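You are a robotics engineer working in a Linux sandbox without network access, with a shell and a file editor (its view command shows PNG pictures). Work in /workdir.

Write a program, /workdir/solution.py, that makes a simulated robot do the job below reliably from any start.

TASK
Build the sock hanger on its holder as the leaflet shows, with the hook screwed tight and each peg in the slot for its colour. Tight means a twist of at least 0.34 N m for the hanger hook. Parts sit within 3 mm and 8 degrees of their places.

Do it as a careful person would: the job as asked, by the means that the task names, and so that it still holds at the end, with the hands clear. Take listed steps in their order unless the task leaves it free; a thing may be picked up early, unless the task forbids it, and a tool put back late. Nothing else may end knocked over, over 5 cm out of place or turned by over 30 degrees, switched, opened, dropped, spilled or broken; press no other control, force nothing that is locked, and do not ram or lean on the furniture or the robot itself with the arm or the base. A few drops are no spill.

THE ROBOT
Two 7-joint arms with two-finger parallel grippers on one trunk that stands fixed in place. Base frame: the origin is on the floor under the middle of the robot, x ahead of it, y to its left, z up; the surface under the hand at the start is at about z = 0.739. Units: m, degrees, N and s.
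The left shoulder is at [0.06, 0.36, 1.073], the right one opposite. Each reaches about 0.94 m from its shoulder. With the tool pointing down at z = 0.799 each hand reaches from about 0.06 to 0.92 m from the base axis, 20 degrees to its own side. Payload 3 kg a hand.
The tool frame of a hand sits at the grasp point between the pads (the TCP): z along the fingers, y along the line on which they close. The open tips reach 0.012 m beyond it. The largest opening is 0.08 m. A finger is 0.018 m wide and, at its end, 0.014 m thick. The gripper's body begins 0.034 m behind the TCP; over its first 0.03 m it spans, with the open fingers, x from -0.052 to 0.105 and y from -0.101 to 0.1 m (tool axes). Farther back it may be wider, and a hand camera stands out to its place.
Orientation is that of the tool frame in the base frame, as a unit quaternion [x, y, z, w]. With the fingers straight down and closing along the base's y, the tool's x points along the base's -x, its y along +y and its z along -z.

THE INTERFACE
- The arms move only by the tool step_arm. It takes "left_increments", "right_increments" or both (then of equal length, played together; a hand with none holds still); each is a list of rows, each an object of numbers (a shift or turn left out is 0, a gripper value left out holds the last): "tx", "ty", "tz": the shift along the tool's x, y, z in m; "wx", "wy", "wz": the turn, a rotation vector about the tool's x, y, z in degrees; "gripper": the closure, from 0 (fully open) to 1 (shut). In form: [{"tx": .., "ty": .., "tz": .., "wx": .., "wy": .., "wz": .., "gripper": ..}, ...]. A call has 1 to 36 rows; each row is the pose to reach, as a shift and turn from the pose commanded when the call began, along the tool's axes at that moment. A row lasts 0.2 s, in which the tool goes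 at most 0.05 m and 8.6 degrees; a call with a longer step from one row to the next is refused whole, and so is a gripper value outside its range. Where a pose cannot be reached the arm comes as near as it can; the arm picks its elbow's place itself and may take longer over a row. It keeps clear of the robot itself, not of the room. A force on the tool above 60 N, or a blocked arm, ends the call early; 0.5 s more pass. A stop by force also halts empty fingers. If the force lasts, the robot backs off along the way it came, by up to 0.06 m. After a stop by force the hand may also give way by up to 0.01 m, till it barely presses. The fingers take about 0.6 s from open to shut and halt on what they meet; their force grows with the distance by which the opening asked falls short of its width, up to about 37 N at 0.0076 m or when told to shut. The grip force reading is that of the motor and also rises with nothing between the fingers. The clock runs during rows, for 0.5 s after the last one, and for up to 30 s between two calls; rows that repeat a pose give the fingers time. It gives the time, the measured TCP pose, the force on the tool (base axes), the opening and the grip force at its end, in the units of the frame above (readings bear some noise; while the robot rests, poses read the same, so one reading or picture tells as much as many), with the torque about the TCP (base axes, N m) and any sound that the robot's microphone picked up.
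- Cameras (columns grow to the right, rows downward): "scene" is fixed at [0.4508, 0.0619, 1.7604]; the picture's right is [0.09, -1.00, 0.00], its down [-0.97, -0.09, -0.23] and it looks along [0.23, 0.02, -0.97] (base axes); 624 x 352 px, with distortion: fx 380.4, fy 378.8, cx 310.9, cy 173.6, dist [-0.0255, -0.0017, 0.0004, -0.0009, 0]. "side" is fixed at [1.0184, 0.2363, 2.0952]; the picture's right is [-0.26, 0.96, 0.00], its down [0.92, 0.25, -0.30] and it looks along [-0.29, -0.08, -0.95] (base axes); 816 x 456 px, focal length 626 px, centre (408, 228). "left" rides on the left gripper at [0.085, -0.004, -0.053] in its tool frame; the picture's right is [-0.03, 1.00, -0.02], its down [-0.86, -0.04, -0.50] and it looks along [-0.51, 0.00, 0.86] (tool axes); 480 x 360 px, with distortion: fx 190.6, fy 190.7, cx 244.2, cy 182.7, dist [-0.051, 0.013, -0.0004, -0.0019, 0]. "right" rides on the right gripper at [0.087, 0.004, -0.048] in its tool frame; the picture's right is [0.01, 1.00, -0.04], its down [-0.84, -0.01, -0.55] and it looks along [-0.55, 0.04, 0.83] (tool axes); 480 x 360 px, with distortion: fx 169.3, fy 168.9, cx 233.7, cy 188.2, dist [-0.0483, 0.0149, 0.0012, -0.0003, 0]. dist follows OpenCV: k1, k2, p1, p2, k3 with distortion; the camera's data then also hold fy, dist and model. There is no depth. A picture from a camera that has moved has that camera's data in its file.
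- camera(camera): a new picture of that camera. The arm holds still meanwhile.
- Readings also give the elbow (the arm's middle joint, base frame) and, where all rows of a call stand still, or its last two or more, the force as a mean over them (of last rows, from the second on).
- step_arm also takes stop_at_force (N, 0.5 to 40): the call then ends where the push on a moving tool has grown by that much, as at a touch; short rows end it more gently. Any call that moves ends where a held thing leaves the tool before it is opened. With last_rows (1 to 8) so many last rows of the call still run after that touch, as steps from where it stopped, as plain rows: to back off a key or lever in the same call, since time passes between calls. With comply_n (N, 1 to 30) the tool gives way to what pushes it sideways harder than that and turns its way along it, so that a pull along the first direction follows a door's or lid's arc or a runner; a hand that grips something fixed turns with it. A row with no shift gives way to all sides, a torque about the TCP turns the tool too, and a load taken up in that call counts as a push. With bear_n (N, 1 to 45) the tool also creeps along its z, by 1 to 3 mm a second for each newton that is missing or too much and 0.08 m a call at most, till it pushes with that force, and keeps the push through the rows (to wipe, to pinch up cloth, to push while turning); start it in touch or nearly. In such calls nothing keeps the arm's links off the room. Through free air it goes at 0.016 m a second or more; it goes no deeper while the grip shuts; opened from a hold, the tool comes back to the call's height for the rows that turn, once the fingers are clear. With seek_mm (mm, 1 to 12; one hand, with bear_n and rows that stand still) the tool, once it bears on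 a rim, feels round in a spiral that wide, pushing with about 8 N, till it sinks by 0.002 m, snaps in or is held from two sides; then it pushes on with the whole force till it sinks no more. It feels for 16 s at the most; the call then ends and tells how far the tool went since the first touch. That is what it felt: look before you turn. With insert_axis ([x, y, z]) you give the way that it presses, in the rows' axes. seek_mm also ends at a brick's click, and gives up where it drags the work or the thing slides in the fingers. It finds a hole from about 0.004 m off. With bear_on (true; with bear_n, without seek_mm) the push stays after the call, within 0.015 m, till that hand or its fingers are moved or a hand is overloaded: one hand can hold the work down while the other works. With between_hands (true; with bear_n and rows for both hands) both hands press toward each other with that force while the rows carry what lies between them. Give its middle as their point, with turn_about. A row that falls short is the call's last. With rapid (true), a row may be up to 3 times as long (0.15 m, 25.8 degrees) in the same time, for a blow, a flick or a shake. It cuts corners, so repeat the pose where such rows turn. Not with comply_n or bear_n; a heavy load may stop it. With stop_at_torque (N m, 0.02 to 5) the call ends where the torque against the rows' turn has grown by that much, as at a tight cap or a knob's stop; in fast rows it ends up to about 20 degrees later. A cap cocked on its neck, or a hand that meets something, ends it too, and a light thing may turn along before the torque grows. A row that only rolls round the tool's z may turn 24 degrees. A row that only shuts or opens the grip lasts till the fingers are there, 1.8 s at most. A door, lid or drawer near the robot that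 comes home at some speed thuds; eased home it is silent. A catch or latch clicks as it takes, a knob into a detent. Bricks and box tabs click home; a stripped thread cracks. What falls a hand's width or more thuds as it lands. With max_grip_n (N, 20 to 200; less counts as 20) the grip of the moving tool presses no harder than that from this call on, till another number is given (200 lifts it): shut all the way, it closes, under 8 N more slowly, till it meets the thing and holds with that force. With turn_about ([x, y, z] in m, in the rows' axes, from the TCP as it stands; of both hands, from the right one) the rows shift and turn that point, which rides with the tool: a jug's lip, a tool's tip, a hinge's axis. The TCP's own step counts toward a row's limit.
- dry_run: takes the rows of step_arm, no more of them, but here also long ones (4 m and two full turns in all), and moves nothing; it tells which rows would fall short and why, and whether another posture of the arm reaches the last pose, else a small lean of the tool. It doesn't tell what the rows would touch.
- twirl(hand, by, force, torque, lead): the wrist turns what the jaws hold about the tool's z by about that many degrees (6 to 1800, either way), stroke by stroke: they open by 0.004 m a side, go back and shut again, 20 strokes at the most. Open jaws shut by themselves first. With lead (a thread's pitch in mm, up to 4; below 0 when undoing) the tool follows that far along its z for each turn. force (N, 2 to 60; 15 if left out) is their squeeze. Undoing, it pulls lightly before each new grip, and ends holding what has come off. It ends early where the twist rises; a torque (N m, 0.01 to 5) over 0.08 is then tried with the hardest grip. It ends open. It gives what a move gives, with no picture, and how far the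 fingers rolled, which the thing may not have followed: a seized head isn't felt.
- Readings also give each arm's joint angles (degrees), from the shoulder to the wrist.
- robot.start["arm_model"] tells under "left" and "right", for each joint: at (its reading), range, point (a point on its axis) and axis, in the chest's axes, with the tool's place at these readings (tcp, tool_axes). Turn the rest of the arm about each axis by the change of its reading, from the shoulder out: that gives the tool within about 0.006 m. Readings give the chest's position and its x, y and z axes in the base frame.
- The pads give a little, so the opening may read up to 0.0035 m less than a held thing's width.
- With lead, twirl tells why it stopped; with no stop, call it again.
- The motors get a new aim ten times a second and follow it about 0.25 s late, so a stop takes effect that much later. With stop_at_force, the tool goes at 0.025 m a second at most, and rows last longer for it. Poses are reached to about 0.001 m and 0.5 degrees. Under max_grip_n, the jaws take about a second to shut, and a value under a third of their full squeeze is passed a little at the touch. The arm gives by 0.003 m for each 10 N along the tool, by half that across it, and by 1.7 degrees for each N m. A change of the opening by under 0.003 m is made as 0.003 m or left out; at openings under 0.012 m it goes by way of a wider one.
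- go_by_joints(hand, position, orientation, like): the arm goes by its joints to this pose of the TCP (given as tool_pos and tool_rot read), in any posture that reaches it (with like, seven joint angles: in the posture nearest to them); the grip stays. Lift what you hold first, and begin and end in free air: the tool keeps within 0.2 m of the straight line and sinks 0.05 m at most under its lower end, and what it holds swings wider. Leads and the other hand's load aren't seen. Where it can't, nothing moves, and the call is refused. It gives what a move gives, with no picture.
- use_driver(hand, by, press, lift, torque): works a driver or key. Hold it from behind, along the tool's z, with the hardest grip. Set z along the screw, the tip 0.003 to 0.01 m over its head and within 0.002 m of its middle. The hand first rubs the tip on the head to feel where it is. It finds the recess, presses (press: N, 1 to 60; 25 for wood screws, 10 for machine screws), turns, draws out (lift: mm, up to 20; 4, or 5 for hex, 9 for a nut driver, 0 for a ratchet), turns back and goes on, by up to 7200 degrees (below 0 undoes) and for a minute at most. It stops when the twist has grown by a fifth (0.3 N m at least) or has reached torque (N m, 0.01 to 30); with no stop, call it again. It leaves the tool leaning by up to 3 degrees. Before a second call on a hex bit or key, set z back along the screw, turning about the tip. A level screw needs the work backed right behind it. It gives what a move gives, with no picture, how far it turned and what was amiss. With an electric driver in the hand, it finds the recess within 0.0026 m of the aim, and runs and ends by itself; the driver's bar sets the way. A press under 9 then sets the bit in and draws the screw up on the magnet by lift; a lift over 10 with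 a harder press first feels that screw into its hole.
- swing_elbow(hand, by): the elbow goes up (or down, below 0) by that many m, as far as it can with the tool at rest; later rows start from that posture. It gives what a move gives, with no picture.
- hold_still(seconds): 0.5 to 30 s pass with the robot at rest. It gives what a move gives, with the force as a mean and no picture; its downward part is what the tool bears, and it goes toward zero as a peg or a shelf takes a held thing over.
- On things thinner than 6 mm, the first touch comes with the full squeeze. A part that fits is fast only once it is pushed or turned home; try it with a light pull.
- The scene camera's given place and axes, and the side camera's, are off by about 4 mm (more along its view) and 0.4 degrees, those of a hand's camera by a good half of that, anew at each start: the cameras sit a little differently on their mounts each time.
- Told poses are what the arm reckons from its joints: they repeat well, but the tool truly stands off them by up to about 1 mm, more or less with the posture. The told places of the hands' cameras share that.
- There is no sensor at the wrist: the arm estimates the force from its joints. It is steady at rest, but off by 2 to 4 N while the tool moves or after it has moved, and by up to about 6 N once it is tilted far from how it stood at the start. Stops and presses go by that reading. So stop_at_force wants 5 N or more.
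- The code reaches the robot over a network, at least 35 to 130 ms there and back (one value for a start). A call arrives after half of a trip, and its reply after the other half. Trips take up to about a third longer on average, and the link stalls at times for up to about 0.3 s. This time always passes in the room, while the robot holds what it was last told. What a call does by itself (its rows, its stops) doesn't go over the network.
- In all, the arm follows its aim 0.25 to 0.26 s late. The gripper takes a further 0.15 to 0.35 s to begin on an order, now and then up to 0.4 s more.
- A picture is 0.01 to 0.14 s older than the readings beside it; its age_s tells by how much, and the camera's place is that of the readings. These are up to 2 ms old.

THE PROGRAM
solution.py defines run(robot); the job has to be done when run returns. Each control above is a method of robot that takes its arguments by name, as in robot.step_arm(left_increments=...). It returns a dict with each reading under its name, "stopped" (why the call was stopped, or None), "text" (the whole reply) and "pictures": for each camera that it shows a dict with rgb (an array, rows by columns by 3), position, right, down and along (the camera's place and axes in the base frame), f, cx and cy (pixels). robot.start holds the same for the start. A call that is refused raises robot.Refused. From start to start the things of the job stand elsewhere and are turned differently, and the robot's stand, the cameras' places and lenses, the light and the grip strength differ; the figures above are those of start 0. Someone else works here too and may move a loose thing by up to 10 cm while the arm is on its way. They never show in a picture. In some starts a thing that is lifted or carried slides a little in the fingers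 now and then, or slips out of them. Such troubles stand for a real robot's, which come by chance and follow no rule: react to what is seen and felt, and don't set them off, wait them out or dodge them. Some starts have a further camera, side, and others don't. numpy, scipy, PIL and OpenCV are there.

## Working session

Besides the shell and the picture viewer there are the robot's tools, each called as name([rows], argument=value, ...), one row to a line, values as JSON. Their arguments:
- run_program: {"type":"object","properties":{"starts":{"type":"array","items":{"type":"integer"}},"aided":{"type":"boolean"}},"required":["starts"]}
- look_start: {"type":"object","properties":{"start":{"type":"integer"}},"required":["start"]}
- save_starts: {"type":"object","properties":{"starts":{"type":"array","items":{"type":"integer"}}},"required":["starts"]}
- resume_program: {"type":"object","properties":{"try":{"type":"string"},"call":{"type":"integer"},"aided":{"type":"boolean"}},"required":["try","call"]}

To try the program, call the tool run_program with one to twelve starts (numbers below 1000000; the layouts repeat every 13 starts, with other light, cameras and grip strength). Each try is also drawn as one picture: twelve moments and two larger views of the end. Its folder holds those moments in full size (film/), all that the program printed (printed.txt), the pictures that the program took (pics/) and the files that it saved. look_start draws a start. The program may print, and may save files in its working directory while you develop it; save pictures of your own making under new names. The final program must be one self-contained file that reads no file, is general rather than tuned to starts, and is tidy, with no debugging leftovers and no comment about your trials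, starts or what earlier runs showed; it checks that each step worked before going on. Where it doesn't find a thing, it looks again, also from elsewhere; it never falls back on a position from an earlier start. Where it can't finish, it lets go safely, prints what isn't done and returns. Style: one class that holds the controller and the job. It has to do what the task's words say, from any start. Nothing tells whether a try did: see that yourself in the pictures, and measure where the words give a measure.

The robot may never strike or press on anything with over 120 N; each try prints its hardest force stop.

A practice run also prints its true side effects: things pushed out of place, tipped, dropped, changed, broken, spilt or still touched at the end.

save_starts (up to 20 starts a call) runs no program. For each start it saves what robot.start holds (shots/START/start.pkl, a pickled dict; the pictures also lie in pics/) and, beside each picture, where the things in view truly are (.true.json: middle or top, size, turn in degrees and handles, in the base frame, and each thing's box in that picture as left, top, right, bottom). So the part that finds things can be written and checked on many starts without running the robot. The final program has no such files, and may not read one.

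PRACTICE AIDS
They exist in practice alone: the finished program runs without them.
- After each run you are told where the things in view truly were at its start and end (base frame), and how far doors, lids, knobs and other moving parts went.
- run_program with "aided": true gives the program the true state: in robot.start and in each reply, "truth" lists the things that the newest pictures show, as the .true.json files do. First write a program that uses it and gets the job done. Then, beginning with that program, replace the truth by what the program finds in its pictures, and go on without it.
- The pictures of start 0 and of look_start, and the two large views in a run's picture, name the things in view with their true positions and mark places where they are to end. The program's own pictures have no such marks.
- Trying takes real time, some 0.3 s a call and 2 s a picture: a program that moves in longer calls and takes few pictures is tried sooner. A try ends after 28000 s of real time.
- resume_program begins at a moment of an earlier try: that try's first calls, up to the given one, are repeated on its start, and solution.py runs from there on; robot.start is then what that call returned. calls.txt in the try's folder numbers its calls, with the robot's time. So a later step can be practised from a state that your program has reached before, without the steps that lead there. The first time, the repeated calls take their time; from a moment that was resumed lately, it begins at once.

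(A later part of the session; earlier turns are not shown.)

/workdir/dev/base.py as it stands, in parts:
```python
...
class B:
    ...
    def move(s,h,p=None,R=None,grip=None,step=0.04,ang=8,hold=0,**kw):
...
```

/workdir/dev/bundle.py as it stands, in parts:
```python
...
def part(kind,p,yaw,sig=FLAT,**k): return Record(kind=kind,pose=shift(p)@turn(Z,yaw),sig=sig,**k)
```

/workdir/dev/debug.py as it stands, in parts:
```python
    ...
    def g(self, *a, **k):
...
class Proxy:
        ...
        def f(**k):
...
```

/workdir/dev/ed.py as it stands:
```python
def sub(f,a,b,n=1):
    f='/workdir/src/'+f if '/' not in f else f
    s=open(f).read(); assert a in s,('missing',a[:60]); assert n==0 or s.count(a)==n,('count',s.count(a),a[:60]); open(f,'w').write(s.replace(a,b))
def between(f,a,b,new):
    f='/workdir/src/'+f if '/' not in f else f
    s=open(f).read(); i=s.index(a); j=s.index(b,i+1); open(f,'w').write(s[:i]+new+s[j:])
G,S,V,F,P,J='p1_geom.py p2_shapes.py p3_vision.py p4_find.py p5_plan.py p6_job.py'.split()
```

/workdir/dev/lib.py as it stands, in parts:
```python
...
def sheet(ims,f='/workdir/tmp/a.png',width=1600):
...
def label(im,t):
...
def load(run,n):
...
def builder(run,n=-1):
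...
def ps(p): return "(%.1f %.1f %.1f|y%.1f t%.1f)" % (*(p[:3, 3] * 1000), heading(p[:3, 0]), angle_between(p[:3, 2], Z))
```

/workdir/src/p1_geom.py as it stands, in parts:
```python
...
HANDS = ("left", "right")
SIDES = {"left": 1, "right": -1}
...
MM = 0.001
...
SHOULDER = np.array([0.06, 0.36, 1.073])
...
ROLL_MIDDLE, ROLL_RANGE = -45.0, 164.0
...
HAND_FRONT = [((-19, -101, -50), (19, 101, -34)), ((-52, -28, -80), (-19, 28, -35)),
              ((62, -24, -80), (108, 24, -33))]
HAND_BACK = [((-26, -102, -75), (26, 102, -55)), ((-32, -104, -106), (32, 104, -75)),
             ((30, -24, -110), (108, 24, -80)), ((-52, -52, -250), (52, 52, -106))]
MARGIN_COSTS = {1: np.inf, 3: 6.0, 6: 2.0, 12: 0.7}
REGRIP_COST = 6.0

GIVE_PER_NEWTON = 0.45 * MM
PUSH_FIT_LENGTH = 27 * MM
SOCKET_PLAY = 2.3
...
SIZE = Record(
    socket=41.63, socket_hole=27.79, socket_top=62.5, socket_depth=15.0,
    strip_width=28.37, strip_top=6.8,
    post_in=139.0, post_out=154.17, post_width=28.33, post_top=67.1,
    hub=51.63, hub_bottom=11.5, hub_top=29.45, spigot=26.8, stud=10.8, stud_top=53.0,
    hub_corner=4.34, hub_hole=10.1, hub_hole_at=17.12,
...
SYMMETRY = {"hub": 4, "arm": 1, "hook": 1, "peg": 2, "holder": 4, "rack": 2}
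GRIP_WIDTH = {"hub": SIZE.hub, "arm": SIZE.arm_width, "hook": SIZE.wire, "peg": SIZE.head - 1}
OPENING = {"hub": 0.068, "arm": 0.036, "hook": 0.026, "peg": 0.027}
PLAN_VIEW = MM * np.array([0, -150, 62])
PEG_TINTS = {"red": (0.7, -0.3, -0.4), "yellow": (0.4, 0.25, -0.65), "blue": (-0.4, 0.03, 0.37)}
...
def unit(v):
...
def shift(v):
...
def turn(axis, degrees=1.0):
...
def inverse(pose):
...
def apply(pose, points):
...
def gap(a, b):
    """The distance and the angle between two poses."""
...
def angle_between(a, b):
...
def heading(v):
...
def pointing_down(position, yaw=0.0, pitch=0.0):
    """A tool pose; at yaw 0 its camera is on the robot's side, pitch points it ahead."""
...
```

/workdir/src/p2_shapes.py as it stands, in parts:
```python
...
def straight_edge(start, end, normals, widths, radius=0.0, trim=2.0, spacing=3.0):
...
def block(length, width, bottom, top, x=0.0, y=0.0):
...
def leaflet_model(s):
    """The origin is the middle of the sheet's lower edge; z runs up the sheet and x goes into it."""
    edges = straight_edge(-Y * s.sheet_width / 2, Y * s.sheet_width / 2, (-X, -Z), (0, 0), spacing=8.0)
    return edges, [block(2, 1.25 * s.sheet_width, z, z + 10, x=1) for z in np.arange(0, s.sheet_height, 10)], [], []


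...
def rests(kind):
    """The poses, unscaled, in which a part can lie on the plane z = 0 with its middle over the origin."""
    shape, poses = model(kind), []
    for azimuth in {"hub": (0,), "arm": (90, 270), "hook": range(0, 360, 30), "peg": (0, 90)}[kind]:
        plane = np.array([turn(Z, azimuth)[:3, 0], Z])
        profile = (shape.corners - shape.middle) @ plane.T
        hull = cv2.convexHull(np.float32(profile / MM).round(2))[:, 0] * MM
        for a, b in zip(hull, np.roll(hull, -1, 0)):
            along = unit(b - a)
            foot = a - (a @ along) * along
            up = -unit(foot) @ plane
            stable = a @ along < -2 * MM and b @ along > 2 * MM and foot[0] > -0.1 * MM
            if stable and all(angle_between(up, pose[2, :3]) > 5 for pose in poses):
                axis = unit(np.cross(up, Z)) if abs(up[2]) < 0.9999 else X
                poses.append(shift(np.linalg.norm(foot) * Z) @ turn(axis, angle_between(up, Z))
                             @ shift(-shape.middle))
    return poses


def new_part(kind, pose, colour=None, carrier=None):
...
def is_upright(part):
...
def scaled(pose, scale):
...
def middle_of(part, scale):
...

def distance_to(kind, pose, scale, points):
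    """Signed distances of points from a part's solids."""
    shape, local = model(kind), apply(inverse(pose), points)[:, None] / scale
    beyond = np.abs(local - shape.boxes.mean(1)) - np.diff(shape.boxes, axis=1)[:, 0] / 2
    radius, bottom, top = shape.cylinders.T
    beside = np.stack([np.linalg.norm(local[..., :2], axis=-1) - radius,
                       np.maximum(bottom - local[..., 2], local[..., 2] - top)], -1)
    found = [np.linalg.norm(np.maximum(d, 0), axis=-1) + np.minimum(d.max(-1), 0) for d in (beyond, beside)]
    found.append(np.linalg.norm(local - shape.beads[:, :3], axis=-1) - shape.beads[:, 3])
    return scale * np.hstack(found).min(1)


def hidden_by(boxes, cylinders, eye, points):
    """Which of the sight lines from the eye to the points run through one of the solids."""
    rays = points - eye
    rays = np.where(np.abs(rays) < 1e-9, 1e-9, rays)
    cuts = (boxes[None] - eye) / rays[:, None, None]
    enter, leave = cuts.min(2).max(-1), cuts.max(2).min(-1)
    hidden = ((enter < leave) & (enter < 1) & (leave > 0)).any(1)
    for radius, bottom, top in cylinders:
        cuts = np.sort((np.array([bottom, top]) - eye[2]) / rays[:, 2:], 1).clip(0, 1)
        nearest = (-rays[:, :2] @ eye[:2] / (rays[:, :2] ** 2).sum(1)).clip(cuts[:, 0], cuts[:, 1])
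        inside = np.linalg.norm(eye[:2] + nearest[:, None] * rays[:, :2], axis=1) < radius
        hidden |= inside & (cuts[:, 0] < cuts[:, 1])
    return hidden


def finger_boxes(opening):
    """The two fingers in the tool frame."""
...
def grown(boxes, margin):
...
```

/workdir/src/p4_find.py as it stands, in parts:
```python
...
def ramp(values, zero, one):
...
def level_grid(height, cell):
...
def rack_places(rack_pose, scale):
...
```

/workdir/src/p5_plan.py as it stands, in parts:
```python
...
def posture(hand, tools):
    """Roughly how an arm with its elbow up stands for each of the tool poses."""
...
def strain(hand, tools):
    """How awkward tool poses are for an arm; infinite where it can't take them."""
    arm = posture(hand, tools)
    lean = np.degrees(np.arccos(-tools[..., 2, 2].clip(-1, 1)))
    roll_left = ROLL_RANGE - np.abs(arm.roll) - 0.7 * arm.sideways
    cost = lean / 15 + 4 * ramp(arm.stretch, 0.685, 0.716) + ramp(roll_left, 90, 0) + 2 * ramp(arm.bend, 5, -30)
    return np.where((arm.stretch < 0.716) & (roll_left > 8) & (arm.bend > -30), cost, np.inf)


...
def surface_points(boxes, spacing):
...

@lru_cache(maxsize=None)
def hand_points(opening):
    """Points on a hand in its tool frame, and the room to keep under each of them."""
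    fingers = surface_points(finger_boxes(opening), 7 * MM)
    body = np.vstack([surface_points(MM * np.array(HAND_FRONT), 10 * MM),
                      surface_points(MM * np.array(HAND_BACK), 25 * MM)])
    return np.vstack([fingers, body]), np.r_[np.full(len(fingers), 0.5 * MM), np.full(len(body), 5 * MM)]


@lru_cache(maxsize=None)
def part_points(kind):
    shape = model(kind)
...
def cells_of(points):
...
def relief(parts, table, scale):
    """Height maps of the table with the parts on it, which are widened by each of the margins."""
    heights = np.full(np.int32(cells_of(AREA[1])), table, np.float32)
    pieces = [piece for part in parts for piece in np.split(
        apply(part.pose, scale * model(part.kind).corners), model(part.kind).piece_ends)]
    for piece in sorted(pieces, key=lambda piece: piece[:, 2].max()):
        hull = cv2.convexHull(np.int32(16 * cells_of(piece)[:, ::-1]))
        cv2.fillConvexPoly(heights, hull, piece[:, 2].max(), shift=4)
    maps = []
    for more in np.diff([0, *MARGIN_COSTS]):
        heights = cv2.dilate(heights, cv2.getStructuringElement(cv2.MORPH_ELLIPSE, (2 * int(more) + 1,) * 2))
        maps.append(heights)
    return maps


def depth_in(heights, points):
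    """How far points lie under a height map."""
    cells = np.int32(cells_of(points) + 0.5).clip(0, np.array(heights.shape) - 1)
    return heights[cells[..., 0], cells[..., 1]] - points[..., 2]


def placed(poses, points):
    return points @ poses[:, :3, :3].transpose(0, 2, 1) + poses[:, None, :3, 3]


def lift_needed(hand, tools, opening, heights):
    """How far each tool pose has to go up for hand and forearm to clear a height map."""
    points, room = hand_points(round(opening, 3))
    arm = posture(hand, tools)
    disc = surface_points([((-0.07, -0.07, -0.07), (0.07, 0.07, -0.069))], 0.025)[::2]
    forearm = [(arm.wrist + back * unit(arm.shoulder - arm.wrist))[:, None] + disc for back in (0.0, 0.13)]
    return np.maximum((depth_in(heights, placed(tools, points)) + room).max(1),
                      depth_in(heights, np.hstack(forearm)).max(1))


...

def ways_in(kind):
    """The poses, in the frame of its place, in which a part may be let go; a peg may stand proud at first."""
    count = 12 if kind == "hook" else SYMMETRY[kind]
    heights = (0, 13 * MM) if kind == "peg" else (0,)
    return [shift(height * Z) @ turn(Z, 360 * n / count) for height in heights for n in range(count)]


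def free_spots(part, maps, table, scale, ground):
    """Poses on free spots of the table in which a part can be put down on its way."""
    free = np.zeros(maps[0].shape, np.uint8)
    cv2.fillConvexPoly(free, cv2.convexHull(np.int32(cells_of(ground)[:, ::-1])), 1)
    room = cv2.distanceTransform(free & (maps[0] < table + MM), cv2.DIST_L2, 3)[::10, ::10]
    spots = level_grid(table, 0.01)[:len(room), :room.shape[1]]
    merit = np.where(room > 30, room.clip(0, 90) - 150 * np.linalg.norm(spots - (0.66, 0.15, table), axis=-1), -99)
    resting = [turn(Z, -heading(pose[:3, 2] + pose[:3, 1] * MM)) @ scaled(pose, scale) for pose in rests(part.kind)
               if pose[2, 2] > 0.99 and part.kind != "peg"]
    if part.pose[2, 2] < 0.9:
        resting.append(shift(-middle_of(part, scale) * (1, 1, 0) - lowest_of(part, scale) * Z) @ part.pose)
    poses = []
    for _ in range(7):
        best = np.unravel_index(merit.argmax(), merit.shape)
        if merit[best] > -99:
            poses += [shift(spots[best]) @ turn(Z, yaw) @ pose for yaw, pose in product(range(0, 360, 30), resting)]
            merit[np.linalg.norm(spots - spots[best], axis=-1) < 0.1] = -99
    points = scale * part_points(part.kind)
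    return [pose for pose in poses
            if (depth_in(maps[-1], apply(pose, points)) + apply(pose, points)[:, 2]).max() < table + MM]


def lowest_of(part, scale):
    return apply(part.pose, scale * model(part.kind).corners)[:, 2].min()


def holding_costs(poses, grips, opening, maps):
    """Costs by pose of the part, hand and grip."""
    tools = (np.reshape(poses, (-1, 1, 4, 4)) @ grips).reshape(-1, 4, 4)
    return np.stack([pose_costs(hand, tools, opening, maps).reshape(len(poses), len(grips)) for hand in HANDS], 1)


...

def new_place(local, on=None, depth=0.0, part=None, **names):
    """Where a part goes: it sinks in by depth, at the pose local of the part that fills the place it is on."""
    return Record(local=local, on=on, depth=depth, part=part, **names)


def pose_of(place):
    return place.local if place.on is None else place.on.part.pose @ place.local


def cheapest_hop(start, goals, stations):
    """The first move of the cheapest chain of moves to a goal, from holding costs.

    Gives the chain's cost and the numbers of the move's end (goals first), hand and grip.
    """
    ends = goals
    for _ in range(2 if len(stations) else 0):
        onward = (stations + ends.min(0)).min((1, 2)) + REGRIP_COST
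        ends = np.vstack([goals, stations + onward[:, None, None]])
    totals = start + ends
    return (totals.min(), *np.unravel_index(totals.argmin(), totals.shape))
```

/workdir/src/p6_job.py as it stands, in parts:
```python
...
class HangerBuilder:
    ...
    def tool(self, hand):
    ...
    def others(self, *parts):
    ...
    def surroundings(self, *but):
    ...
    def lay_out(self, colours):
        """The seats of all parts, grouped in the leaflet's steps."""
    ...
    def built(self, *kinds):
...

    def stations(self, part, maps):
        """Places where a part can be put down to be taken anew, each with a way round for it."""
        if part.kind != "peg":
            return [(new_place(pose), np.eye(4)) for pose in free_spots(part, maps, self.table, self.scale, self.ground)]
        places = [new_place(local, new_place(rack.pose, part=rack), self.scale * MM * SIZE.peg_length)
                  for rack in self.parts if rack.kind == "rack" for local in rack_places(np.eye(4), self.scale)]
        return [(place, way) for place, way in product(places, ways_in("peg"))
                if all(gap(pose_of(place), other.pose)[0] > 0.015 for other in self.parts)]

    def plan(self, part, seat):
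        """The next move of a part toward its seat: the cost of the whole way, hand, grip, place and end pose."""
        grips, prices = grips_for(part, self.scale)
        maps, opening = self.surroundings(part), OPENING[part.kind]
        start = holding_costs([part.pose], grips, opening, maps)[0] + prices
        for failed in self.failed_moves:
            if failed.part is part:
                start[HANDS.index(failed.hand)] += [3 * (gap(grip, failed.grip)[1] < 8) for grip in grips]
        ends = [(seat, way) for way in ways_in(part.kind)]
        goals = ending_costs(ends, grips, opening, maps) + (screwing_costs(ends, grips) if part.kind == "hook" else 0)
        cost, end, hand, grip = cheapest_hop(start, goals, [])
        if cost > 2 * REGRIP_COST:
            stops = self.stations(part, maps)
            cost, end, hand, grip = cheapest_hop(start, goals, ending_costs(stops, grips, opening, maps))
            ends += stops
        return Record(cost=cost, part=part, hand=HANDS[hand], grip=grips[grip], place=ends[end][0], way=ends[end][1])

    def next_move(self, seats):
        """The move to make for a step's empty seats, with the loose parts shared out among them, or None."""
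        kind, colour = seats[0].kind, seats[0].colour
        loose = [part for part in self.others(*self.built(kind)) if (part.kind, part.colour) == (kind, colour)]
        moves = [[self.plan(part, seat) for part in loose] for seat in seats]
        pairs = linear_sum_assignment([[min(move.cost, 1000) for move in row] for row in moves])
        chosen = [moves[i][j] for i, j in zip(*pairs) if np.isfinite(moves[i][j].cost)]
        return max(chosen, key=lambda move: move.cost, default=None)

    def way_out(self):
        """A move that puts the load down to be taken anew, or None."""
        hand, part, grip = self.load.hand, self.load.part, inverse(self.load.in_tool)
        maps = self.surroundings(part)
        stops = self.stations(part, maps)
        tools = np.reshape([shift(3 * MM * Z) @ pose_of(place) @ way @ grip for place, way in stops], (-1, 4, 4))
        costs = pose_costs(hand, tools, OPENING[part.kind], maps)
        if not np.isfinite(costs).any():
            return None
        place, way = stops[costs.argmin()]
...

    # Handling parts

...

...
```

```bash
cd /workdir && cp -r src src_v015 && cd dev && python - <<'E'
from ed import *
# ---------------- plan
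sub(P,'''    roll_left = ROLL_RANGE - np.abs(arm.roll) - 0.7 * arm.sideways
    cost = lean / 15 + 4 * ramp(arm.stretch, 0.685, 0.716) + ramp(roll_left, 90, 0) + 2 * ramp(arm.bend, 5, -30)
    return np.where((arm.stretch < 0.716) & (roll_left > 8) & (arm.bend > -30), cost, np.inf)''',
'''    roll_left = ROLL_RANGE - np.abs(arm.roll) - 0.4 * arm.sideways
    cost = lean / 15 + 4 * ramp(arm.stretch, 0.685, 0.717) + ramp(roll_left, 90, 0) + 2 * ramp(arm.bend, 5, -30)
    return np.where((arm.stretch < 0.717) & (roll_left > 8) & (arm.bend > -30), cost, np.inf)''')
between(P,'@lru_cache(maxsize=None)\ndef hand_points','@lru_cache(maxsize=None)\ndef part_points','''@lru_cache(maxsize=None)
def hand_points():
    """Points on a shut hand in its tool frame, how they move as it opens, and the room to keep under them."""
    fingers = surface_points(finger_boxes(0.01 * MM), 7 * MM)
    body = np.vstack([surface_points(MM * np.array(HAND_FRONT), 10 * MM),
                      surface_points(MM * np.array(HAND_BACK), 25 * MM)])
    points, counts = np.vstack([fingers, body]), (len(fingers), len(body))
    return points, np.sign(points[:, 1]) * np.repeat((0.5, 0), counts), MM * np.repeat((0.5, 5), counts)


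''')
sub(P,'''        maps.append(heights)
    return maps''','''        maps.append(heights)
    return np.array(maps)''')
between(P,'def depth_in','def placed','''def depth_in(heights, points):
    """How far points lie under a height map, or under each of several."""
    cells = np.int32(cells_of(points) + 0.5).clip(0, np.array(heights.shape[-2:]) - 1)
    return heights[..., cells[..., 0], cells[..., 1]] - points[..., 2]


''')
between(P,'def lift_needed','def ways_in','''def lift_needed(hand, tools, openings, heights):
    """How far each tool pose has to go up for hand and forearm to clear a height map."""
    points, spread, room = hand_points()
    points = placed(tools, points) + spread[:, None] * np.reshape(openings, (-1, 1, 1)) * tools[:, None, :3, 1]
    arm = posture(hand, tools)
    disc = 0.035 * np.array(list(product(range(-2, 3), range(-2, 3), [-2])))
    forearm = [(arm.wrist + back * unit(arm.shoulder - arm.wrist))[:, None] + disc for back in (0.0, 0.13)]
    return np.maximum((depth_in(heights, points) + room).max(-1), depth_in(heights, np.hstack(forearm)).max(-1))


def pose_costs(hand, tools, openings, maps):
    """The strain of tool poses plus a price for little room; infinite where they can't be taken."""
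    costs, openings = np.full(len(tools), np.inf), np.broadcast_to(openings, len(tools))
    level = (np.abs(tools[:, 2, 1]) < 0.38) & (tools[:, 2, 2] < -0.2)
    costs[level] = np.maximum(strain(hand, tools[level]), strain(hand, shift(0.08 * Z) @ tools[level]))
    possible = np.flatnonzero(np.isfinite(costs))
    for first in range(0, len(possible), 40):
        some = possible[first:first + 40]
        touching = lift_needed(hand, tools[some], openings[some], maps) > 0
        costs[some] += np.where(touching.T, list(MARGIN_COSTS.values()), 0).max(1)
    return costs + 10 * np.abs(tools[:, 2, 1])


def way_free(part, scale, heights, walls, centre):
    """The shift, away from the centre if it can be, that brings a part out from under other things, or None."""
    points = apply(part.pose, scale * part_points(part.kind)) + DRAG_HEIGHT * Z
    outward = heading(points.mean(0) - centre)
    for length, angle in sorted(product(range(0, 150, 10), range(-120, 121, 15)), key=lambda way: way[0] + abs(way[1]) / 2):
        way = length * MM * turn(Z, outward + angle)[:3, 0]
        if depth_in(heights, points + way).max() < 0:
            blocked = [np.sum(depth_in(walls, points + share * way) > 0) for share in np.linspace(0, 1, 20)]
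            if max(blocked) == blocked[0]:
                return way + 4 * MM * unit(way)
    return None


# -------------------------------------------------------------------------------- grips

def faces_of(kind):
    """The sides from which a part can be taken, in mm.

    Each has a frame (z outward, y along the closing line), its height in that frame, the part's width,
    the slack of the open fingers, the places along x and the depths for the pads, and the tool's pitches.
    """
    s, wide = SIZE, range(-60, 61, 15)
    if kind == "hub":
        half = (s.hub_top - s.hub_bottom) / 2
        return [(turn(Z, yaw) @ shift((s.hub_top - half) * Z) @ turn(Y, side), s.hub / 2 if side % 180 else half,
                 s.hub, 16, (0,) if side % 180 else (0, -14, 14), (14, 8), wide)
                for yaw, side in product(range(0, 360, 90), repeat=2) if yaw < 180]
    if kind == "arm":
        across = s.arm_top - s.arm_bottom, s.arm_width
        return [(shift((s.arm_top - across[0] / 2) * Z - 20 * X) @ turn(X, 90 * side), across[side % 2] / 2,
                 across[1 - side % 2], 15, (-15, 20, 55) if side else range(-15, 76, 15), (13, 7.5),
                 wide if side else range(-60, 61, 10)) for side in range(4)]
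    if kind == "hook":
        ring = shift(s.ring_at * Z)
        return ([(ring @ turn(Y, angle), s.ring, s.wire, 19, (0,), (13,), (-30, 0, 30)) for angle in range(-105, 121, 15)]
                + [(ring @ turn(Z, yaw) @ turn(Y, 90), s.wire / 2, 2 * s.ring + s.wire, 16, (0,), (13, 10), wide)
                   for yaw in (90, 270)])
    heads = [shift(s.head_height / 2 * Z) @ turn(Z, yaw) for yaw in range(0, 360, 15)]
    return ([(head, s.head_height / 2, s.head - 1, 9, (0,), (9.3,), range(-40, 41, 10)) for head in heads[:12]]
            + [(head @ turn(Y, 90), s.head / 2, s.head - 1, 12, (0,), (16.5,), range(-60, 61, 5)) for head in heads])


def grip_set(poses, widths, openings, prices):
    return Record(poses=np.array(poses), widths=np.array(widths), openings=np.array(openings), prices=np.array(prices))


@lru_cache(maxsize=None)
def firm_grips(kind, scale):
    """The grips in which a part lies flat between the pads: tool poses in its frame, widths, openings and prices."""
    options, points = [], scale * part_points(kind)
    for frame, top, width, slack, places, depths, pitches in faces_of(kind):
        boxes = np.vstack([finger_boxes(MM * (scale * width + 3)), grown(MM * np.array(HAND_FRONT + HAND_BACK), 3 * MM)])
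        for x, depth, yaw, pitch in product(places, depths, (0, 180), pitches):
            grip = scaled(frame, scale * MM) @ dipped(pointing_down(MM * (scale * (x * X + top * Z) - depth * Z), yaw, pitch))
            local = apply(inverse(grip), points)[:, None]
            if not ((local > boxes[:, 0]) & (local < boxes[:, 1])).all(-1).any():
                options.append((grip, scale * MM * width, MM * (scale * width + slack), abs(x) / 20 + (depth < depths[0])))
    return grip_set(*zip(*options))


def rough_grips(part, scale):
    """Grips that only get some of a part between the fingers, enough to bring it to a free spot; no width is known."""
    options, lowest = [], lowest_of(part, scale)
    for point in apply(part.pose, scale * MM * np.array(SPINE[part.kind])):
        tip = np.r_[point[:2], max(point[2] - 7 * MM, lowest + MM)]
        for yaw, pitch, roll, opening in product(range(0, 360, 15), range(-60, 61, 15), (0, -15, 15), (0.024, 0.044, 0.076)):
            options.append((inverse(part.pose) @ dipped(pointing_down(tip, yaw, pitch) @ turn(X, roll)), np.nan, opening, 50 * opening))
    return grip_set(*zip(*options))


def dipped(tool):
    """The pose in which the lowest corner of the pads is as high as the given tool point."""
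    return shift(MM * (np.abs(tool[2, :3]) @ (9, 20, 12)) * Z) @ tool


''')
between(P,'def free_spots','def lowest_of','''def free_spots(part, maps, table, scale, ground, resting):
    """Poses on free spots of the table in which a part can be put down on its way."""
    free = np.zeros(maps[0].shape, np.uint8)
    cv2.fillConvexPoly(free, cv2.convexHull(np.int32(cells_of(ground)[:, ::-1])), 1)
    room = cv2.distanceTransform(free & (maps[0] < table + MM), cv2.DIST_L2, 3)
    spots = level_grid(table, 0.01)
    merit = depth_in(room, spots * (1, 1, 0)).clip(0, 90) - 150 * np.linalg.norm(spots - (0.66, 0.15, table), axis=-1)
    poses, points = [], scale * part_points(part.kind)
    for _ in range(7):
        best = spots[np.unravel_index(merit.argmax(), merit.shape)]
        poses += [shift(best) @ turn(Z, yaw) @ pose for yaw, pose in product(range(0, 360, 30), resting)]
        merit[np.linalg.norm(spots - best, axis=-1) < 0.1] = -np.inf
    return [pose for pose in poses if depth_in(room, apply(pose, points) * (1, 1, 0)).min() > 15]


def ways_to_rest(part, scale):
    """Poses over the origin in which to put a part down: tilted as it is, upright, and halfway to upright."""
    as_it_is = shift(-middle_of(part, scale) * (1, 1, 0) - lowest_of(part, scale) * Z) @ part.pose
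    if part.kind == "peg" or is_upright(part):
        return [as_it_is]
    return [as_it_is] + [scaled(pose, scale) for pose in rests(part.kind)
                         if pose[2, 2] > 0.999 or part.kind != "hook" and abs(pose[2, 0]) > 0.999]


''')
between(P,'def holding_costs','def new_place','''def holding_costs(poses, grips, maps):
    """Costs by pose of the part, hand and grip."""
    return np.reshape([[pose_costs(hand, pose @ grips.poses, grips.openings, maps) + grips.prices / 2 for hand in HANDS]
                       for pose in poses], (-1, len(HANDS), len(grips.poses)))


def ending_costs(ends, grips, maps):
    """Holding costs for pairs of a place and a way in."""
    costs = holding_costs([pose_of(place) @ way for place, way in ends], grips, maps)
    return costs + np.reshape([REGRIP_COST / 2 * (way[2, 3] > 0) for _, way in ends], (-1, 1, 1))


def fitting_costs(kind, ends, grips):
    """The hook is screwed with a grip along its axis and a long first stroke; pegs are best pushed in from above."""
    slant = np.degrees(np.arccos(-grips.poses[:, 2, 2].clip(-1, 1)))
    if kind != "hook":
        return 3 * REGRIP_COST * (kind == "peg") * (np.linalg.norm(grips.poses[:, :2, 3], axis=1) > MM)
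    tools = np.reshape([pose_of(place) @ way for place, way in ends], (-1, 1, 4, 4)) @ grips.poses
    costs = np.stack([np.abs(SIDES[hand] * posture(hand, tools).roll - 90) / 40 for hand in HANDS], 1)
    return np.where((slant < 1) & (np.abs(grips.poses[:, 0, 3]) < MM), costs, np.inf)


''')
sub(P,'''    return place.local if place.on is None else place.on.part.pose @ place.local''',
'''    if place.on is None:
        return place.local
    return (pose_of(place.on) if place.on.part is None else place.on.part.pose) @ place.local''')
sub(P,"for _ in range(2 if len(stations) else 0):","for _ in range(3 if len(stations) else 0):")
sub(G,'''GRIP_WIDTH = {"hub": SIZE.hub, "arm": SIZE.arm_width, "hook": SIZE.wire, "peg": SIZE.head - 1}
OPENING = {"hub": 0.068, "arm": 0.036, "hook": 0.026, "peg": 0.027}
''','''SPINE = {"hub": [(0, 0, 6), (0, 0, 26), (0, 0, 46)], "arm": [(x, 0, 18) for x in range(-63, 64, 21)],
         "hook": [(0, 0, 14), (18, 0, 54), (0, 0, 73), (-18, 0, 54)], "peg": [(0, 0, z) for z in range(6, -70, -18)]}
''')
sub(G,"REGRIP_COST = 6.0\n","REGRIP_COST = 6.0\nROUGH_COST = 45.0\nDRAG_HEIGHT = 10 * MM\n")
sub(S,'"arm": (90, 270), "hook"','"arm": (90, 270, 0, 180), "hook"')
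between(S,'def distance_to','def hidden_by','')
sub(S,'''    edges = straight_edge(-Y * s.sheet_width / 2, Y * s.sheet_width / 2, (-X, -Z), (0, 0), spacing=8.0)
    return edges, [block(2, 1.25 * s.sheet_width, z, z + 10, x=1) for z in np.arange(0, s.sheet_height, 10)], [], []''',
'''    corner = Y * s.sheet_width / 2
    edges = straight_edge(-corner, corner, (-X, -Z), (0, 0), spacing=8.0)
    for side in (-1, 1):
        edges += straight_edge(side * corner, side * corner + 100 * Z, (-X, side * Y), (0, 0), spacing=5.0)
    return edges, [block(2, s.sheet_width + 20, z, z + 10, x=1) for z in np.arange(0, s.sheet_height, 10)], [], []''')
E
OMP_NUM_THREADS=1 python - <<'E'
from lib import *
for k in ('hub','arm','hook','peg'):
    t=time.time(); g=firm_grips(k,1.0); print(k,len(g.poses),sum(len(f[4])*len(f[5])*len(f[6])*2 for f in faces_of(k)),round(time.time()-t,2),[ (np.round(p[2,:3],2).tolist()) for p in rests(k)] if k!='hook' else len(rests(k)))
print(len(hand_points()[0]))
E
```

```text
hub 560 576 0.07 [[-0.76, 0.0, -0.66], [0.0, 0.0, -1.0], [0.0, 0.0, 1.0], [-0.68, 0.0, 0.73], [-1.0, 0.0, 0.0]]
arm 429 688 0.09 [[0.0, 0.0, -1.0], [0.0, 0.0, 1.0], [-0.0, -1.0, 0.0], [0.0, 1.0, 0.0], [-1.0, 0.0, 0.0], [1.0, -0.0, 0.07]]
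hook 144 168 0.1 13
peg 1135 1416 0.15 [[0.0, 0.0, -1.0], [0.0, 0.0, 1.0], [-1.0, 0.0, 0.09], [-0.0, -1.0, 0.07]]
1334
```

```bash
cd /workdir/dev && python - <<'E'
from ed import *
between(J,'    def stations(self','    # Handling parts','''    def hanger_to_be(self):
        """Stand-ins for the hub and the arms that aren't in their seats yet."""
        return [new_part(seat.kind, pose_of(seat)) for seat in self.seats[:5] if seat.part is None]

    def stations(self, part, rough=False):
        """Places where a part can be put down to be taken anew, each with a way round for it, and their surroundings."""
        maps, places = relief(self.others(part) + self.hanger_to_be(), self.table, self.scale), []
        if rough or part.kind != "peg" or part.pose[2, 2] < 0.9:
            resting = ways_to_rest(part, self.scale)[:1 if rough else None]
            places += [(new_place(pose), np.eye(4)) for pose in free_spots(part, maps, self.table, self.scale, self.ground, resting)]
        if part.kind == "peg" and not rough:
            slots = [new_place(local, new_place(rack.pose, part=rack), self.scale * MM * SIZE.peg_length)
                     for rack in self.parts if rack.kind == "rack" for local in rack_places(np.eye(4), self.scale)]
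            places += [(slot, way) for slot, way in product(slots, ways_in("peg"))
                       if all(gap(pose_of(slot), other.pose)[0] > 0.015 for other in self.parts)]
        return places, maps

    def taking_costs(self, part, grips, others):
        """Costs by hand and grip of taking a part from among others, and the shift that gets it out from under them."""
        maps = relief(others, self.table, self.scale)
        walls = relief([other for other in others if other.kind in ("holder", "rack", "peg")], self.table, self.scale)
        way = 0 * Z if part.carrier else way_free(part, self.scale, maps[0], walls[0], self.holder.pose[:3, 3])
        if way is None:
            return np.full((len(HANDS), len(grips.poses)), np.inf), way
        poses = [shift(share * way) @ part.pose for share in np.linspace(0, 1, 5 if way.any() else 1)]
        costs = holding_costs(poses, grips, maps).max(0) + REGRIP_COST * way.any()
        for failed in self.failed_moves:
            if failed.part is part:
                costs[HANDS.index(failed.hand)] += [3 * (gap(grip, failed.grip)[1] < 8) for grip in grips.poses]
        return costs, way

    def plan(self, part, seats, rough=False):
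        """For each seat, the part's next move on its cheapest way there; without seats, a move to a free spot."""
        grips = rough_grips(part, self.scale) if rough else firm_grips(part.kind, self.scale)
        start, way_out = self.taking_costs(part, grips, self.others(part))
        if rough:
            best = np.argsort(start.min(0))[:60]
            grips, start = grip_set(*(values[best] for values in vars(grips).values())), start[:, best]
        stops, stop_costs, moves = None, [], []
        for seat in seats or [None]:
            ends = [(seat, way) for way in ways_in(part.kind) if seat]
            goals = ending_costs(ends, grips, self.surroundings(part)) + fitting_costs(part.kind, ends, grips)
            if stops is None and np.min(start + goals, initial=np.inf) > 2 * REGRIP_COST and np.isfinite(start.min()):
                stops, maps = self.stations(part, rough)
                stop_costs = ending_costs(stops, grips, maps)
            ends += stops or []
            cost, end, hand, grip = cheapest_hop(start, goals, stop_costs) if seat else cheapest_hop(start, stop_costs, [])
            moves.append(Record(cost=cost, part=part, hand=HANDS[hand], grip=grips.poses[grip], width=grips.widths[grip],
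                                opening=grips.openings[grip], way_out=way_out, rough=rough,
                                place=ends[end][0], way=ends[end][1]) if np.isfinite(cost) else Record(cost=cost))
        return moves

    def is_hemmed_in(self, part):
        """Tells whether a loose part will be hard to take once the hanger has its arms."""
        if np.linalg.norm((part.pose - self.holder.pose)[:3, 3]) > 0.35 or not self.hanger_to_be():
            return False
        now, later = (self.taking_costs(part, firm_grips(part.kind, self.scale), self.others(part) + more)[0].min()
                      for more in ([], self.hanger_to_be()))
        return later >= now + 4

    def next_move(self, seats):
        """The move to make for a step's empty seats, with the loose parts shared out among them, or None."""
        kind, colour = seats[0].kind, seats[0].colour
        loose = self.others(*self.built("hub", "arm", "hook", "peg"))
        wanted = [part for part in loose if (part.kind, part.colour) == (kind, colour)]
        hemmed_in = [part for part in loose if part.kind in ("arm", "hook") and self.is_hemmed_in(part)]
        if len(hemmed_in) > 1 or hemmed_in and hemmed_in[0].kind != kind:
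            moves = [self.plan(part, [])[0] for part in hemmed_in]
        else:
            options = [self.plan(part, seats) for part in hemmed_in or wanted]
            costs = np.reshape([[min(move.cost, 1000) for move in row] for row in options], (-1, len(seats)))
            moves = [options[i][j] for i, j in zip(*linear_sum_assignment(costs))]
        if any(np.isfinite(move.cost) for move in moves):
            return max(moves, key=lambda move: move.cost if move.cost < ROUGH_COST else -move.cost)
        moves = [self.plan(part, [], rough=True)[0] for part in hemmed_in or wanted if part.carrier is None]
        return min((move for move in moves if np.isfinite(move.cost)), key=lambda move: move.cost, default=None)

    def put_aside(self, move):
        """The move changed so that it puts the load down to be taken anew, if there is a place for that."""
        stops, maps = self.stations(move.part, move.rough)
        tools = [shift(3 * MM * Z) @ pose_of(place) @ way @ inverse(self.load.in_tool) for place, way in stops]
        costs = pose_costs(move.hand, np.reshape(tools, (-1, 4, 4)), move.opening, maps)
        if np.isfinite(costs).any():
            move.place, move.way = stops[costs.argmin()]
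        return move

''')
sub(P,'''    ends = goals
''','''    ends = goals if len(goals) else np.full((1, *start.shape), np.inf)
''')
E
cat > sim.py <<'E'
"""teleport simulation of the planner: sim.py RUN... | sim.py rand FIRST COUNT"""
from lib import *
def prepared(run):
    N=len(glob.glob(f'/workdir/runs/{run}/v*.pkl'))
    for n in range(13,N):
        b=builder(run,n)
        if b.ground is not None: return b
def play(b,last=3,verbose=True):
    steps=b.lay_out(['yellow','blue','red']); b.seats=sum(steps,[]); out=[]; t=time.time(); ok=True
    for seats in steps[:last]:
        for _ in range(12):
            empty=[s for s in seats if s.part is None]
            if not empty: break
            m=b.next_move(empty)
            if m is None: break
            m.part.pose=pose_of(m.place)@(m.way if m.part.kind!='peg' else np.eye(4)); m.part.carrier=None
            if m.place.on is not None:
                m.place.part=m.part
                if m.part.kind=='peg': m.part.carrier=m.place.on.part
            out.append('%s%s%s%.0f%s'%(m.part.kind[:2],m.hand[0].upper(),'~' if m.rough else '',m.cost,('' if hasattr(m.place,'name') else '>')+('x' if m.way_out.any() else '')))
        if any(s.part is None for s in seats):
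            ok=False; out.append('FAIL '+' '.join(ps(p.pose) for p in b.others(*b.built('hub','arm','hook','peg')) if p.kind in ('hub','arm','hook'))); break
    print(' '.join(out),'[%.0fs]'%(time.time()-t),flush=True); return ok
if __name__=='__main__':
    for run in sys.argv[2:]:
        print(run[-7:],end=' '); play(prepared(run),int(sys.argv[1]))
E
export OMP_NUM_THREADS=1; (python sim.py 3 015_start{13..18} > ../tmp/s1.txt 2>&1 &  python sim.py 3 015_start{19,20,22,23,24} > ../tmp/s2.txt 2>&1; wait); cat ../tmp/s1.txt ../tmp/s2.txt
```

```text
start13 arL6> huL3 arL0 arL0 arL0 arL0 hoL13> hoL0 [7s]
start14 arL5> hoL~6> huL0 arL4 arL1 arL1 arL0 hoL13> hoL0 [9s]
start15 huL~20> huL0 arL3 arL1 arL1 arL0 hoL21> hoL13> hoL0 [9s]
start16 arL4> huL2 arL6 arL1 arL1 arL0 hoL28> hoL14> hoL0 [8s]
start17 arL6> huL0 arL2 arL1 arL0 arL0 hoL13> hoL0 [7s]
start18 hoL4> huL1 arL5 arL4 arL4 arL1 hoL13> hoL1 [7s]
start19 FAIL (788.7 69.6 735.1|y84.4 t0.0) (728.3 367.6 761.8|y-164.6 t93.9) (726.3 224.8 735.1|y-75.5 t0.0) (849.6 296.2 735.1|y69.9 t0.0) (562.8 301.0 735.1|y97.2 t0.0) (677.3 70.3 735.1|y-134.1 t0.0) [4s]
start20 arL0> hoL~7> huL0 arL2 arL1 arL1 arL0 hoL13> hoL0 [8s]
start22 arR3> arR~7> arR~9> arR~9> arR~9> arR~9> arR~9> arR~9> arR~9> arR~9> arR~9> arR~9> FAIL (899.7 150.7 731.0|y95.0 t0.0) (699.6 290.0 756.6|y-126.5 t94.7) (771.4 179.6 731.0|y-43.4 t0.0) (710.0 -250.0 731.0|y95.4 t0.0) (710.0 80.0 731.0|y-168.0 t0.0) (858.5 -46.0 731.0|y-88.9 t0.0) [40s]
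start23 arL~8> arL~11> huL1 arL10 arR6 arR3 arL1 hoL13> hoR0 [12s]
start24 arL5> FAIL (889.3 288.2 739.7|y-1.1 t0.0) (786.7 207.7 765.1|y-124.9 t94.3) (588.9 44.9 739.7|y-89.7 t0.0) (688.5 131.5 739.7|y-95.1 t0.0) (870.7 -64.0 739.7|y18.5 t0.0) (860.0 120.0 739.7|y-16.5 t0.0) [4s]
```

```bash
cd /workdir/dev && cat >> sim.py <<'E'
def topview(b,extra=(),tool=None,opening=0.03,t=''):
    h=relief(b.parts+list(extra),b.table,b.scale)[0]-b.table
    im=cv2.applyColorMap(np.uint8(np.clip(h/0.12,0,1)*255),cv2.COLORMAP_TURBO)[...,::-1].copy(); im[h<1e-3]=40
    cv2.polylines(im,[cv2.convexHull(np.int32(cells_of(b.ground)[:,::-1]))],True,(120,120,120))
    for s in (1,-1):
        for r in (796,880): cv2.circle(im,tuple(np.int32(cells_of(SHOULDER*(1,s,1))[::-1]).tolist()),r,(90,90,160))
    if tool is not None:
        p,sp,_=hand_points(); p=apply(tool,p+np.outer(sp*opening,Y))
        for c in np.int32(cells_of(p)): cv2.circle(im,(int(c[1]),int(c[0])),1,(255,255,255),-1)
    return label(cv2.resize(im[80:640,250:1330][::-1,::-1],None,fx=.48,fy=.48,interpolation=cv2.INTER_AREA),t)
E
rm -f ../tmp/a.png; OMP_NUM_THREADS=1 python - <<'E'
from sim import *
sheet([topview(prepared('015_start%d'%s),t=s) for s in (14,15,16,19,20,22,23,24,18)])
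E
```

```text
(no output)
```

View /workdir/tmp/a.png

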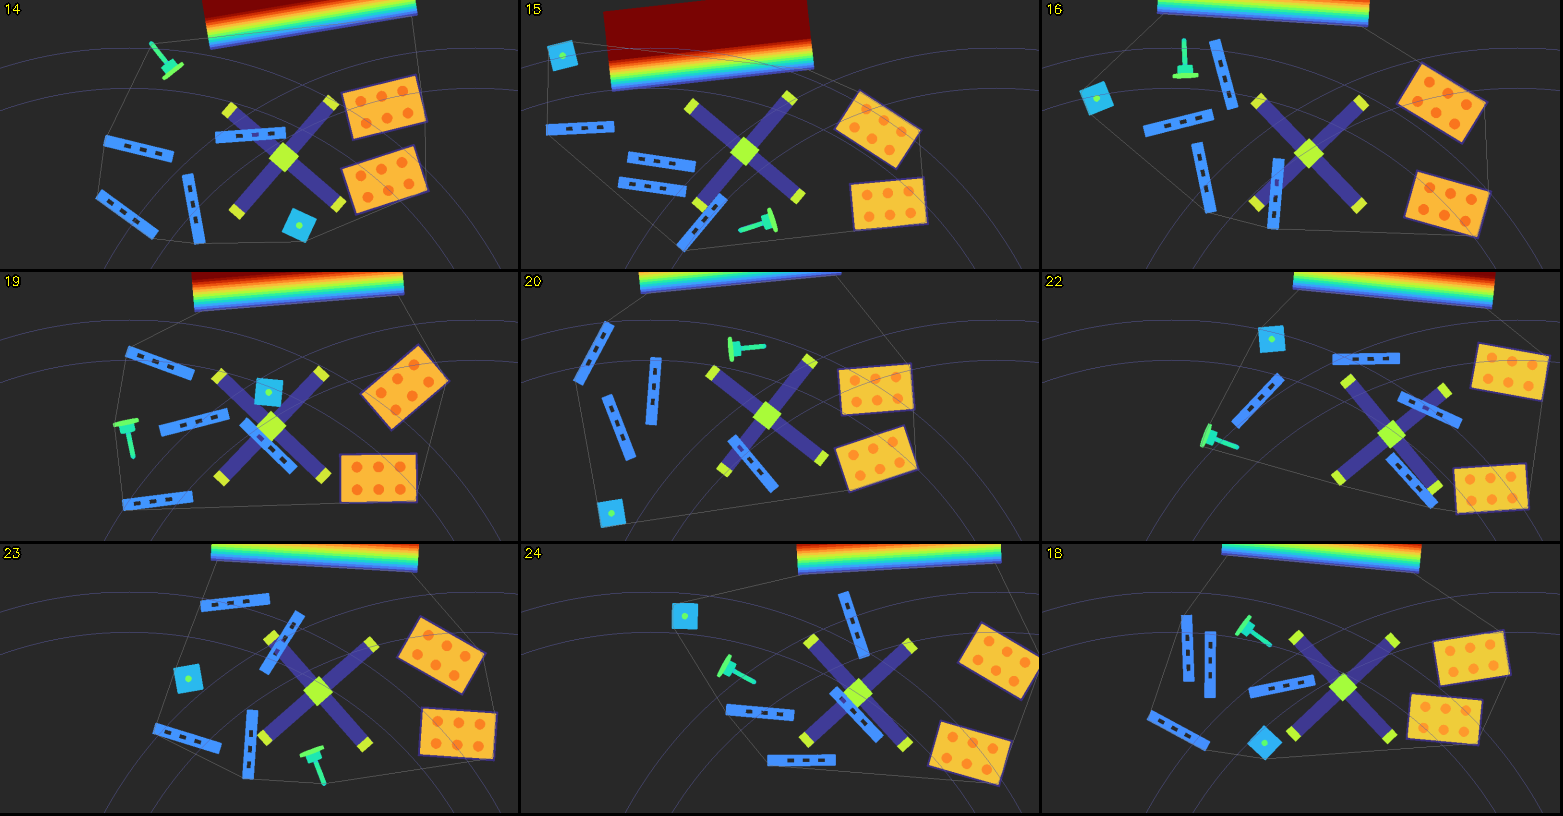

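```bash
cd /workdir/dev && python - <<'E'
from ed import *
between(J,'    def hanger_to_be','    # Handling parts','''    def stations(self, part, maps):
        """Places where a part can be put down to be taken anew, each with a way round for it."""
        places = []
        if part.kind != "peg" or part.pose[2, 2] < 0.9:
            places += [(new_place(pose), np.eye(4)) for pose in free_spots(part, maps, self.table, self.scale, self.ground)]
        if part.kind == "peg":
            slots = [new_place(local, new_place(rack.pose, part=rack), self.scale * MM * SIZE.peg_length)
                     for rack in self.parts if rack.kind == "rack" for local in rack_places(np.eye(4), self.scale)]
            places += [(slot, way) for slot, way in product(slots, ways_in("peg"))
                       if all(gap(pose_of(slot), other.pose)[0] > 0.015 for other in self.parts)]
        return places

    def way_out(self, part, others):
        """The shift that gets a part out from under the others, or None."""
        if part.carrier is not None:
            return 0 * Z
        roofs, walls = (relief([other for other in others if other.kind not in kinds], self.table, self.scale)[0]
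                        for kinds in (["holder"], ["hub", "arm", "hook"]))
        return way_free(part, self.scale, roofs, walls, self.holder.pose[:3, 3])

    def taking_costs(self, part, grips, *more):
        """Costs by hand and grip of taking a part from among the others, and more."""
        others = self.others(part) + list(more)
        way = self.way_out(part, others)
        if way is None:
            return np.full((len(HANDS), len(grips.poses)), np.inf)
        poses = [shift(share * way) @ part.pose for share in np.linspace(0, 1, 5 if way.any() else 1)]
        costs = holding_costs(poses, grips, relief(others, self.table, self.scale)).max(0) + REGRIP_COST * way.any()
        for failed in self.failed_moves:
            if failed.part is part:
                costs[HANDS.index(failed.hand)] += [3 * (gap(grip, failed.grip)[1] < 8) for grip in grips.poses]
        return costs

    def plan(self, part, seats, aside=False):
        """For each seat, the part's next move on its cheapest way there.

        With aside, that move ends on a spot that will stay clear of the hanger.
        """
        grips, maps = firm_grips(part.kind, self.scale), self.surroundings(part)
        start = self.taking_costs(part, grips)
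        ends = [[(seat, way) for way in ways_in(part.kind)] for seat in seats]
        goals = [ending_costs(ways, grips, maps) + fitting_costs(part.kind, ways, grips) for ways in ends]
        moves = [cheapest_move(part, grips, ways, start + costs + (np.inf if aside else 0)) for ways, costs in zip(ends, goals)]
        if max(move.cost for move in moves) < 2 * REGRIP_COST:
            return moves
        if aside:
            maps = relief(self.others(part) + [stand_in(seat) for seat in self.seats[:5]], self.table, self.scale)
        stops = self.stations(part, maps)
        stop_costs = ending_costs(stops, grips, maps)
        onward = np.array([onward_costs(costs, stop_costs) for costs in goals])[..., None, None]
        moves = [cheapest_move(part, grips, stops, start + stop_costs + rest, move) for move, rest in zip(moves, onward)]
        if min(move.cost for move in moves) < ROUGH_COST or part.carrier is not None:
            return moves
        grips = rough_grips(part, self.scale)
        best = np.argsort(self.taking_costs(part, grips).min(0))[:60]
        grips = grip_set(*(values[best] for values in vars(grips).values()))
        totals = self.taking_costs(part, grips) + ending_costs(stops, grips, maps) + ROUGH_COST / 2
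        totals[[place.on is not None or angle_between(place.local[2, :3], part.pose[2, :3]) > 1 for place, _ in stops]] = np.inf
        return [cheapest_move(part, grips, stops, totals + rest.clip(0, ROUGH_COST), move) for move, rest in zip(moves, onward)]

    def hemmed_in_by(self, seat, loose):
        """The loose parts that will be hard to take once a seat is filled."""
        near = [part for part in loose if seat.kind in ("hub", "arm") and part.kind in ("arm", "hook")
                and gap(part.pose, pose_of(seat))[0] < 0.28]
        return [part for part, grips in ((part, firm_grips(part.kind, self.scale)) for part in near)
                if self.taking_costs(part, grips, stand_in(seat)).min() >= self.taking_costs(part, grips).min() + 5]

    def next_move(self, seats):
        """The move to make for a step's empty seats, with the loose parts shared out among them, or None."""
        loose = self.others(*(seat.part for seat in self.seats))
        wanted = [part for part in loose if (part.kind, part.colour) == (seats[0].kind, seats[0].colour)]
        in_the_way = [self.hemmed_in_by(seat, loose) for seat in seats]
        options = [self.plan(part, seats) for part in wanted]
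        costs = np.reshape([[min(move.cost, 1000) for move in row] for row in options], (-1, len(seats)))
        allowed = [(i, j) for i, j in np.argwhere(costs < 1000) if all(part is wanted[i] for part in in_the_way[j])]
        shared_out = [pair for pair in zip(*linear_sum_assignment(costs)) if pair in allowed and costs[pair] < ROUGH_COST / 2]
        if allowed:
            i, j = max(shared_out, key=costs.item) if shared_out else min(allowed, key=costs.item)
            return options[i][j]
        moves = [move for part in loose if any(part is other for other in sum(in_the_way, [])) for move in
                 self.plan(part, [seat for seat in self.seats if seat.kind == part.kind and seat.part is None], aside=True)]
        moves = [move for move in moves if np.isfinite(move.cost)] or [options[i][j] for i, j in np.argwhere(costs < 1000)]
        return min(moves, key=lambda move: move.cost, default=None)

    def put_aside(self, move):
        """Changes a move so that it puts the load down to be taken anew, if there is a place for that."""
        maps = self.surroundings(move.part)
        stops = self.stations(move.part, maps)
        tools = [shift(3 * MM * Z) @ pose_of(place) @ way @ inverse(self.load.in_tool) for place, way in stops]
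        costs = pose_costs(move.hand, np.reshape(tools, (-1, 4, 4)), move.opening, maps)
        if np.isfinite(costs).any():
            move.place, move.way = stops[costs.argmin()]

''')
s=open('/workdir/src/'+P).read()
s=s[:s.index('def cheapest_hop')]+'''def stand_in(seat):
    return new_part(seat.kind, pose_of(seat))


def onward_costs(goals, stations):
    """For each station, what the cheapest chain of moves from there to a goal costs, from holding costs."""
    onward = np.full(len(stations), np.inf)
    for _ in range(3):
        ends = np.vstack([goals, stations + onward[:, None, None]])
        onward = (stations + ends.min(0)).min((1, 2)) + REGRIP_COST
    return onward


def cheapest_move(part, grips, ends, costs, rival=Record(cost=np.inf)):
    """The move with the least of the costs by end, hand and grip, unless the rival is as cheap."""
    if costs.min(initial=np.inf) >= rival.cost:
        return rival
    end, hand, grip = np.unravel_index(costs.argmin(), costs.shape)
    return Record(cost=costs.min(), part=part, hand=HANDS[hand], grip=grips.poses[grip], width=grips.widths[grip],
                  opening=grips.openings[grip], rough=np.isnan(grips.widths[grip]), place=ends[end][0], way=ends[end][1])


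'''
open('/workdir/src/'+P,'w').write(s)
sub(P,"def free_spots(part, maps, table, scale, ground, resting):","def free_spots(part, maps, table, scale, ground):")
sub(P,"    poses, points = [], scale * part_points(part.kind)\n","    poses, points, resting = [], scale * part_points(part.kind), ways_to_rest(part, scale)\n")
sub(P,"def way_free(part, scale, heights, walls, centre):","def way_free(part, scale, roofs, walls, centre):")
sub(P,"if depth_in(heights, points + way).max() < 0:","if depth_in(roofs, points + way).max() < 0:")
sub('./sim.py',"            m.part.pose=pose_of","            w=b.way_out(m.part,b.others(m.part)); m.part.pose=pose_of")
sub('./sim.py',"m.way_out.any()","w.any()")
E
export OMP_NUM_THREADS=1; (python sim.py 3 015_start{13..18} > ../tmp/s1.txt 2>&1 &  python sim.py 3 015_start{19,20,22,23,24} > ../tmp/s2.txt 2>&1; wait); cat ../tmp/s1.txt ../tmp/s2.txt
```

```text
start13 huL2 arL5 arL1 arL0 arL0 hoL13> hoL0 [7s]
start14 huL0 arL7 arL3 arL1 hoL~48> arL0 hoL12> hoL0 [10s]
start15 huL~48> huL0 arL3 arL1 arL1 arL0 hoL21> hoL13> hoL0 [13s]
start16 huL2 arL1 arL1 arL7 arL1 hoL28> hoL14> hoL0 [10s]
start17 arL12> huL0 arL2 arL1 arL0 arL0 hoL13> hoL0 [9s]
start18 huL1 arL4 arL3 arL2 arL1 hoL29> hoL13> hoL1 [8s]
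start19 huL3 arL~87>x arL~76> arL~76> arL~76> arL~76> arL~76> arL~76> arL~76> arL~76> arL~76> arL~76> arL~76> FAIL (728.3 367.6 761.8|y-164.6 t93.9) (726.3 224.8 735.1|y-75.5 t0.0) (849.6 296.2 735.1|y69.9 t0.0) (562.8 301.0 735.1|y97.2 t0.0) (870.0 70.0 735.1|y165.9 t0.0) [60s]
start20 hoL~48> huL0 arL2 arL0 arL0 arL0 hoL13> hoL0 [11s]
start22 arR~31> arR~79> arR~76> arR~76> arR~76> arR~76> arR~76> arR~76> arR~76> arR~76> arR~76> arR~76> FAIL (899.7 150.7 731.0|y95.0 t0.0) (699.6 290.0 756.6|y-126.5 t94.7) (771.4 179.6 731.0|y-43.4 t0.0) (710.0 80.0 731.0|y155.4 t0.0) (604.6 -141.2 731.0|y42.0 t0.0) (710.0 -250.0 731.0|y-58.9 t0.0) [40s]
start23 arL~38> arL~50> huL1 arL10 arR6 arR3 arL1 hoL13> hoR0 [16s]
start24 arL17> huL4 arR13 arL7 arR2 arL1 hoL13> hoR0 [10s]
```

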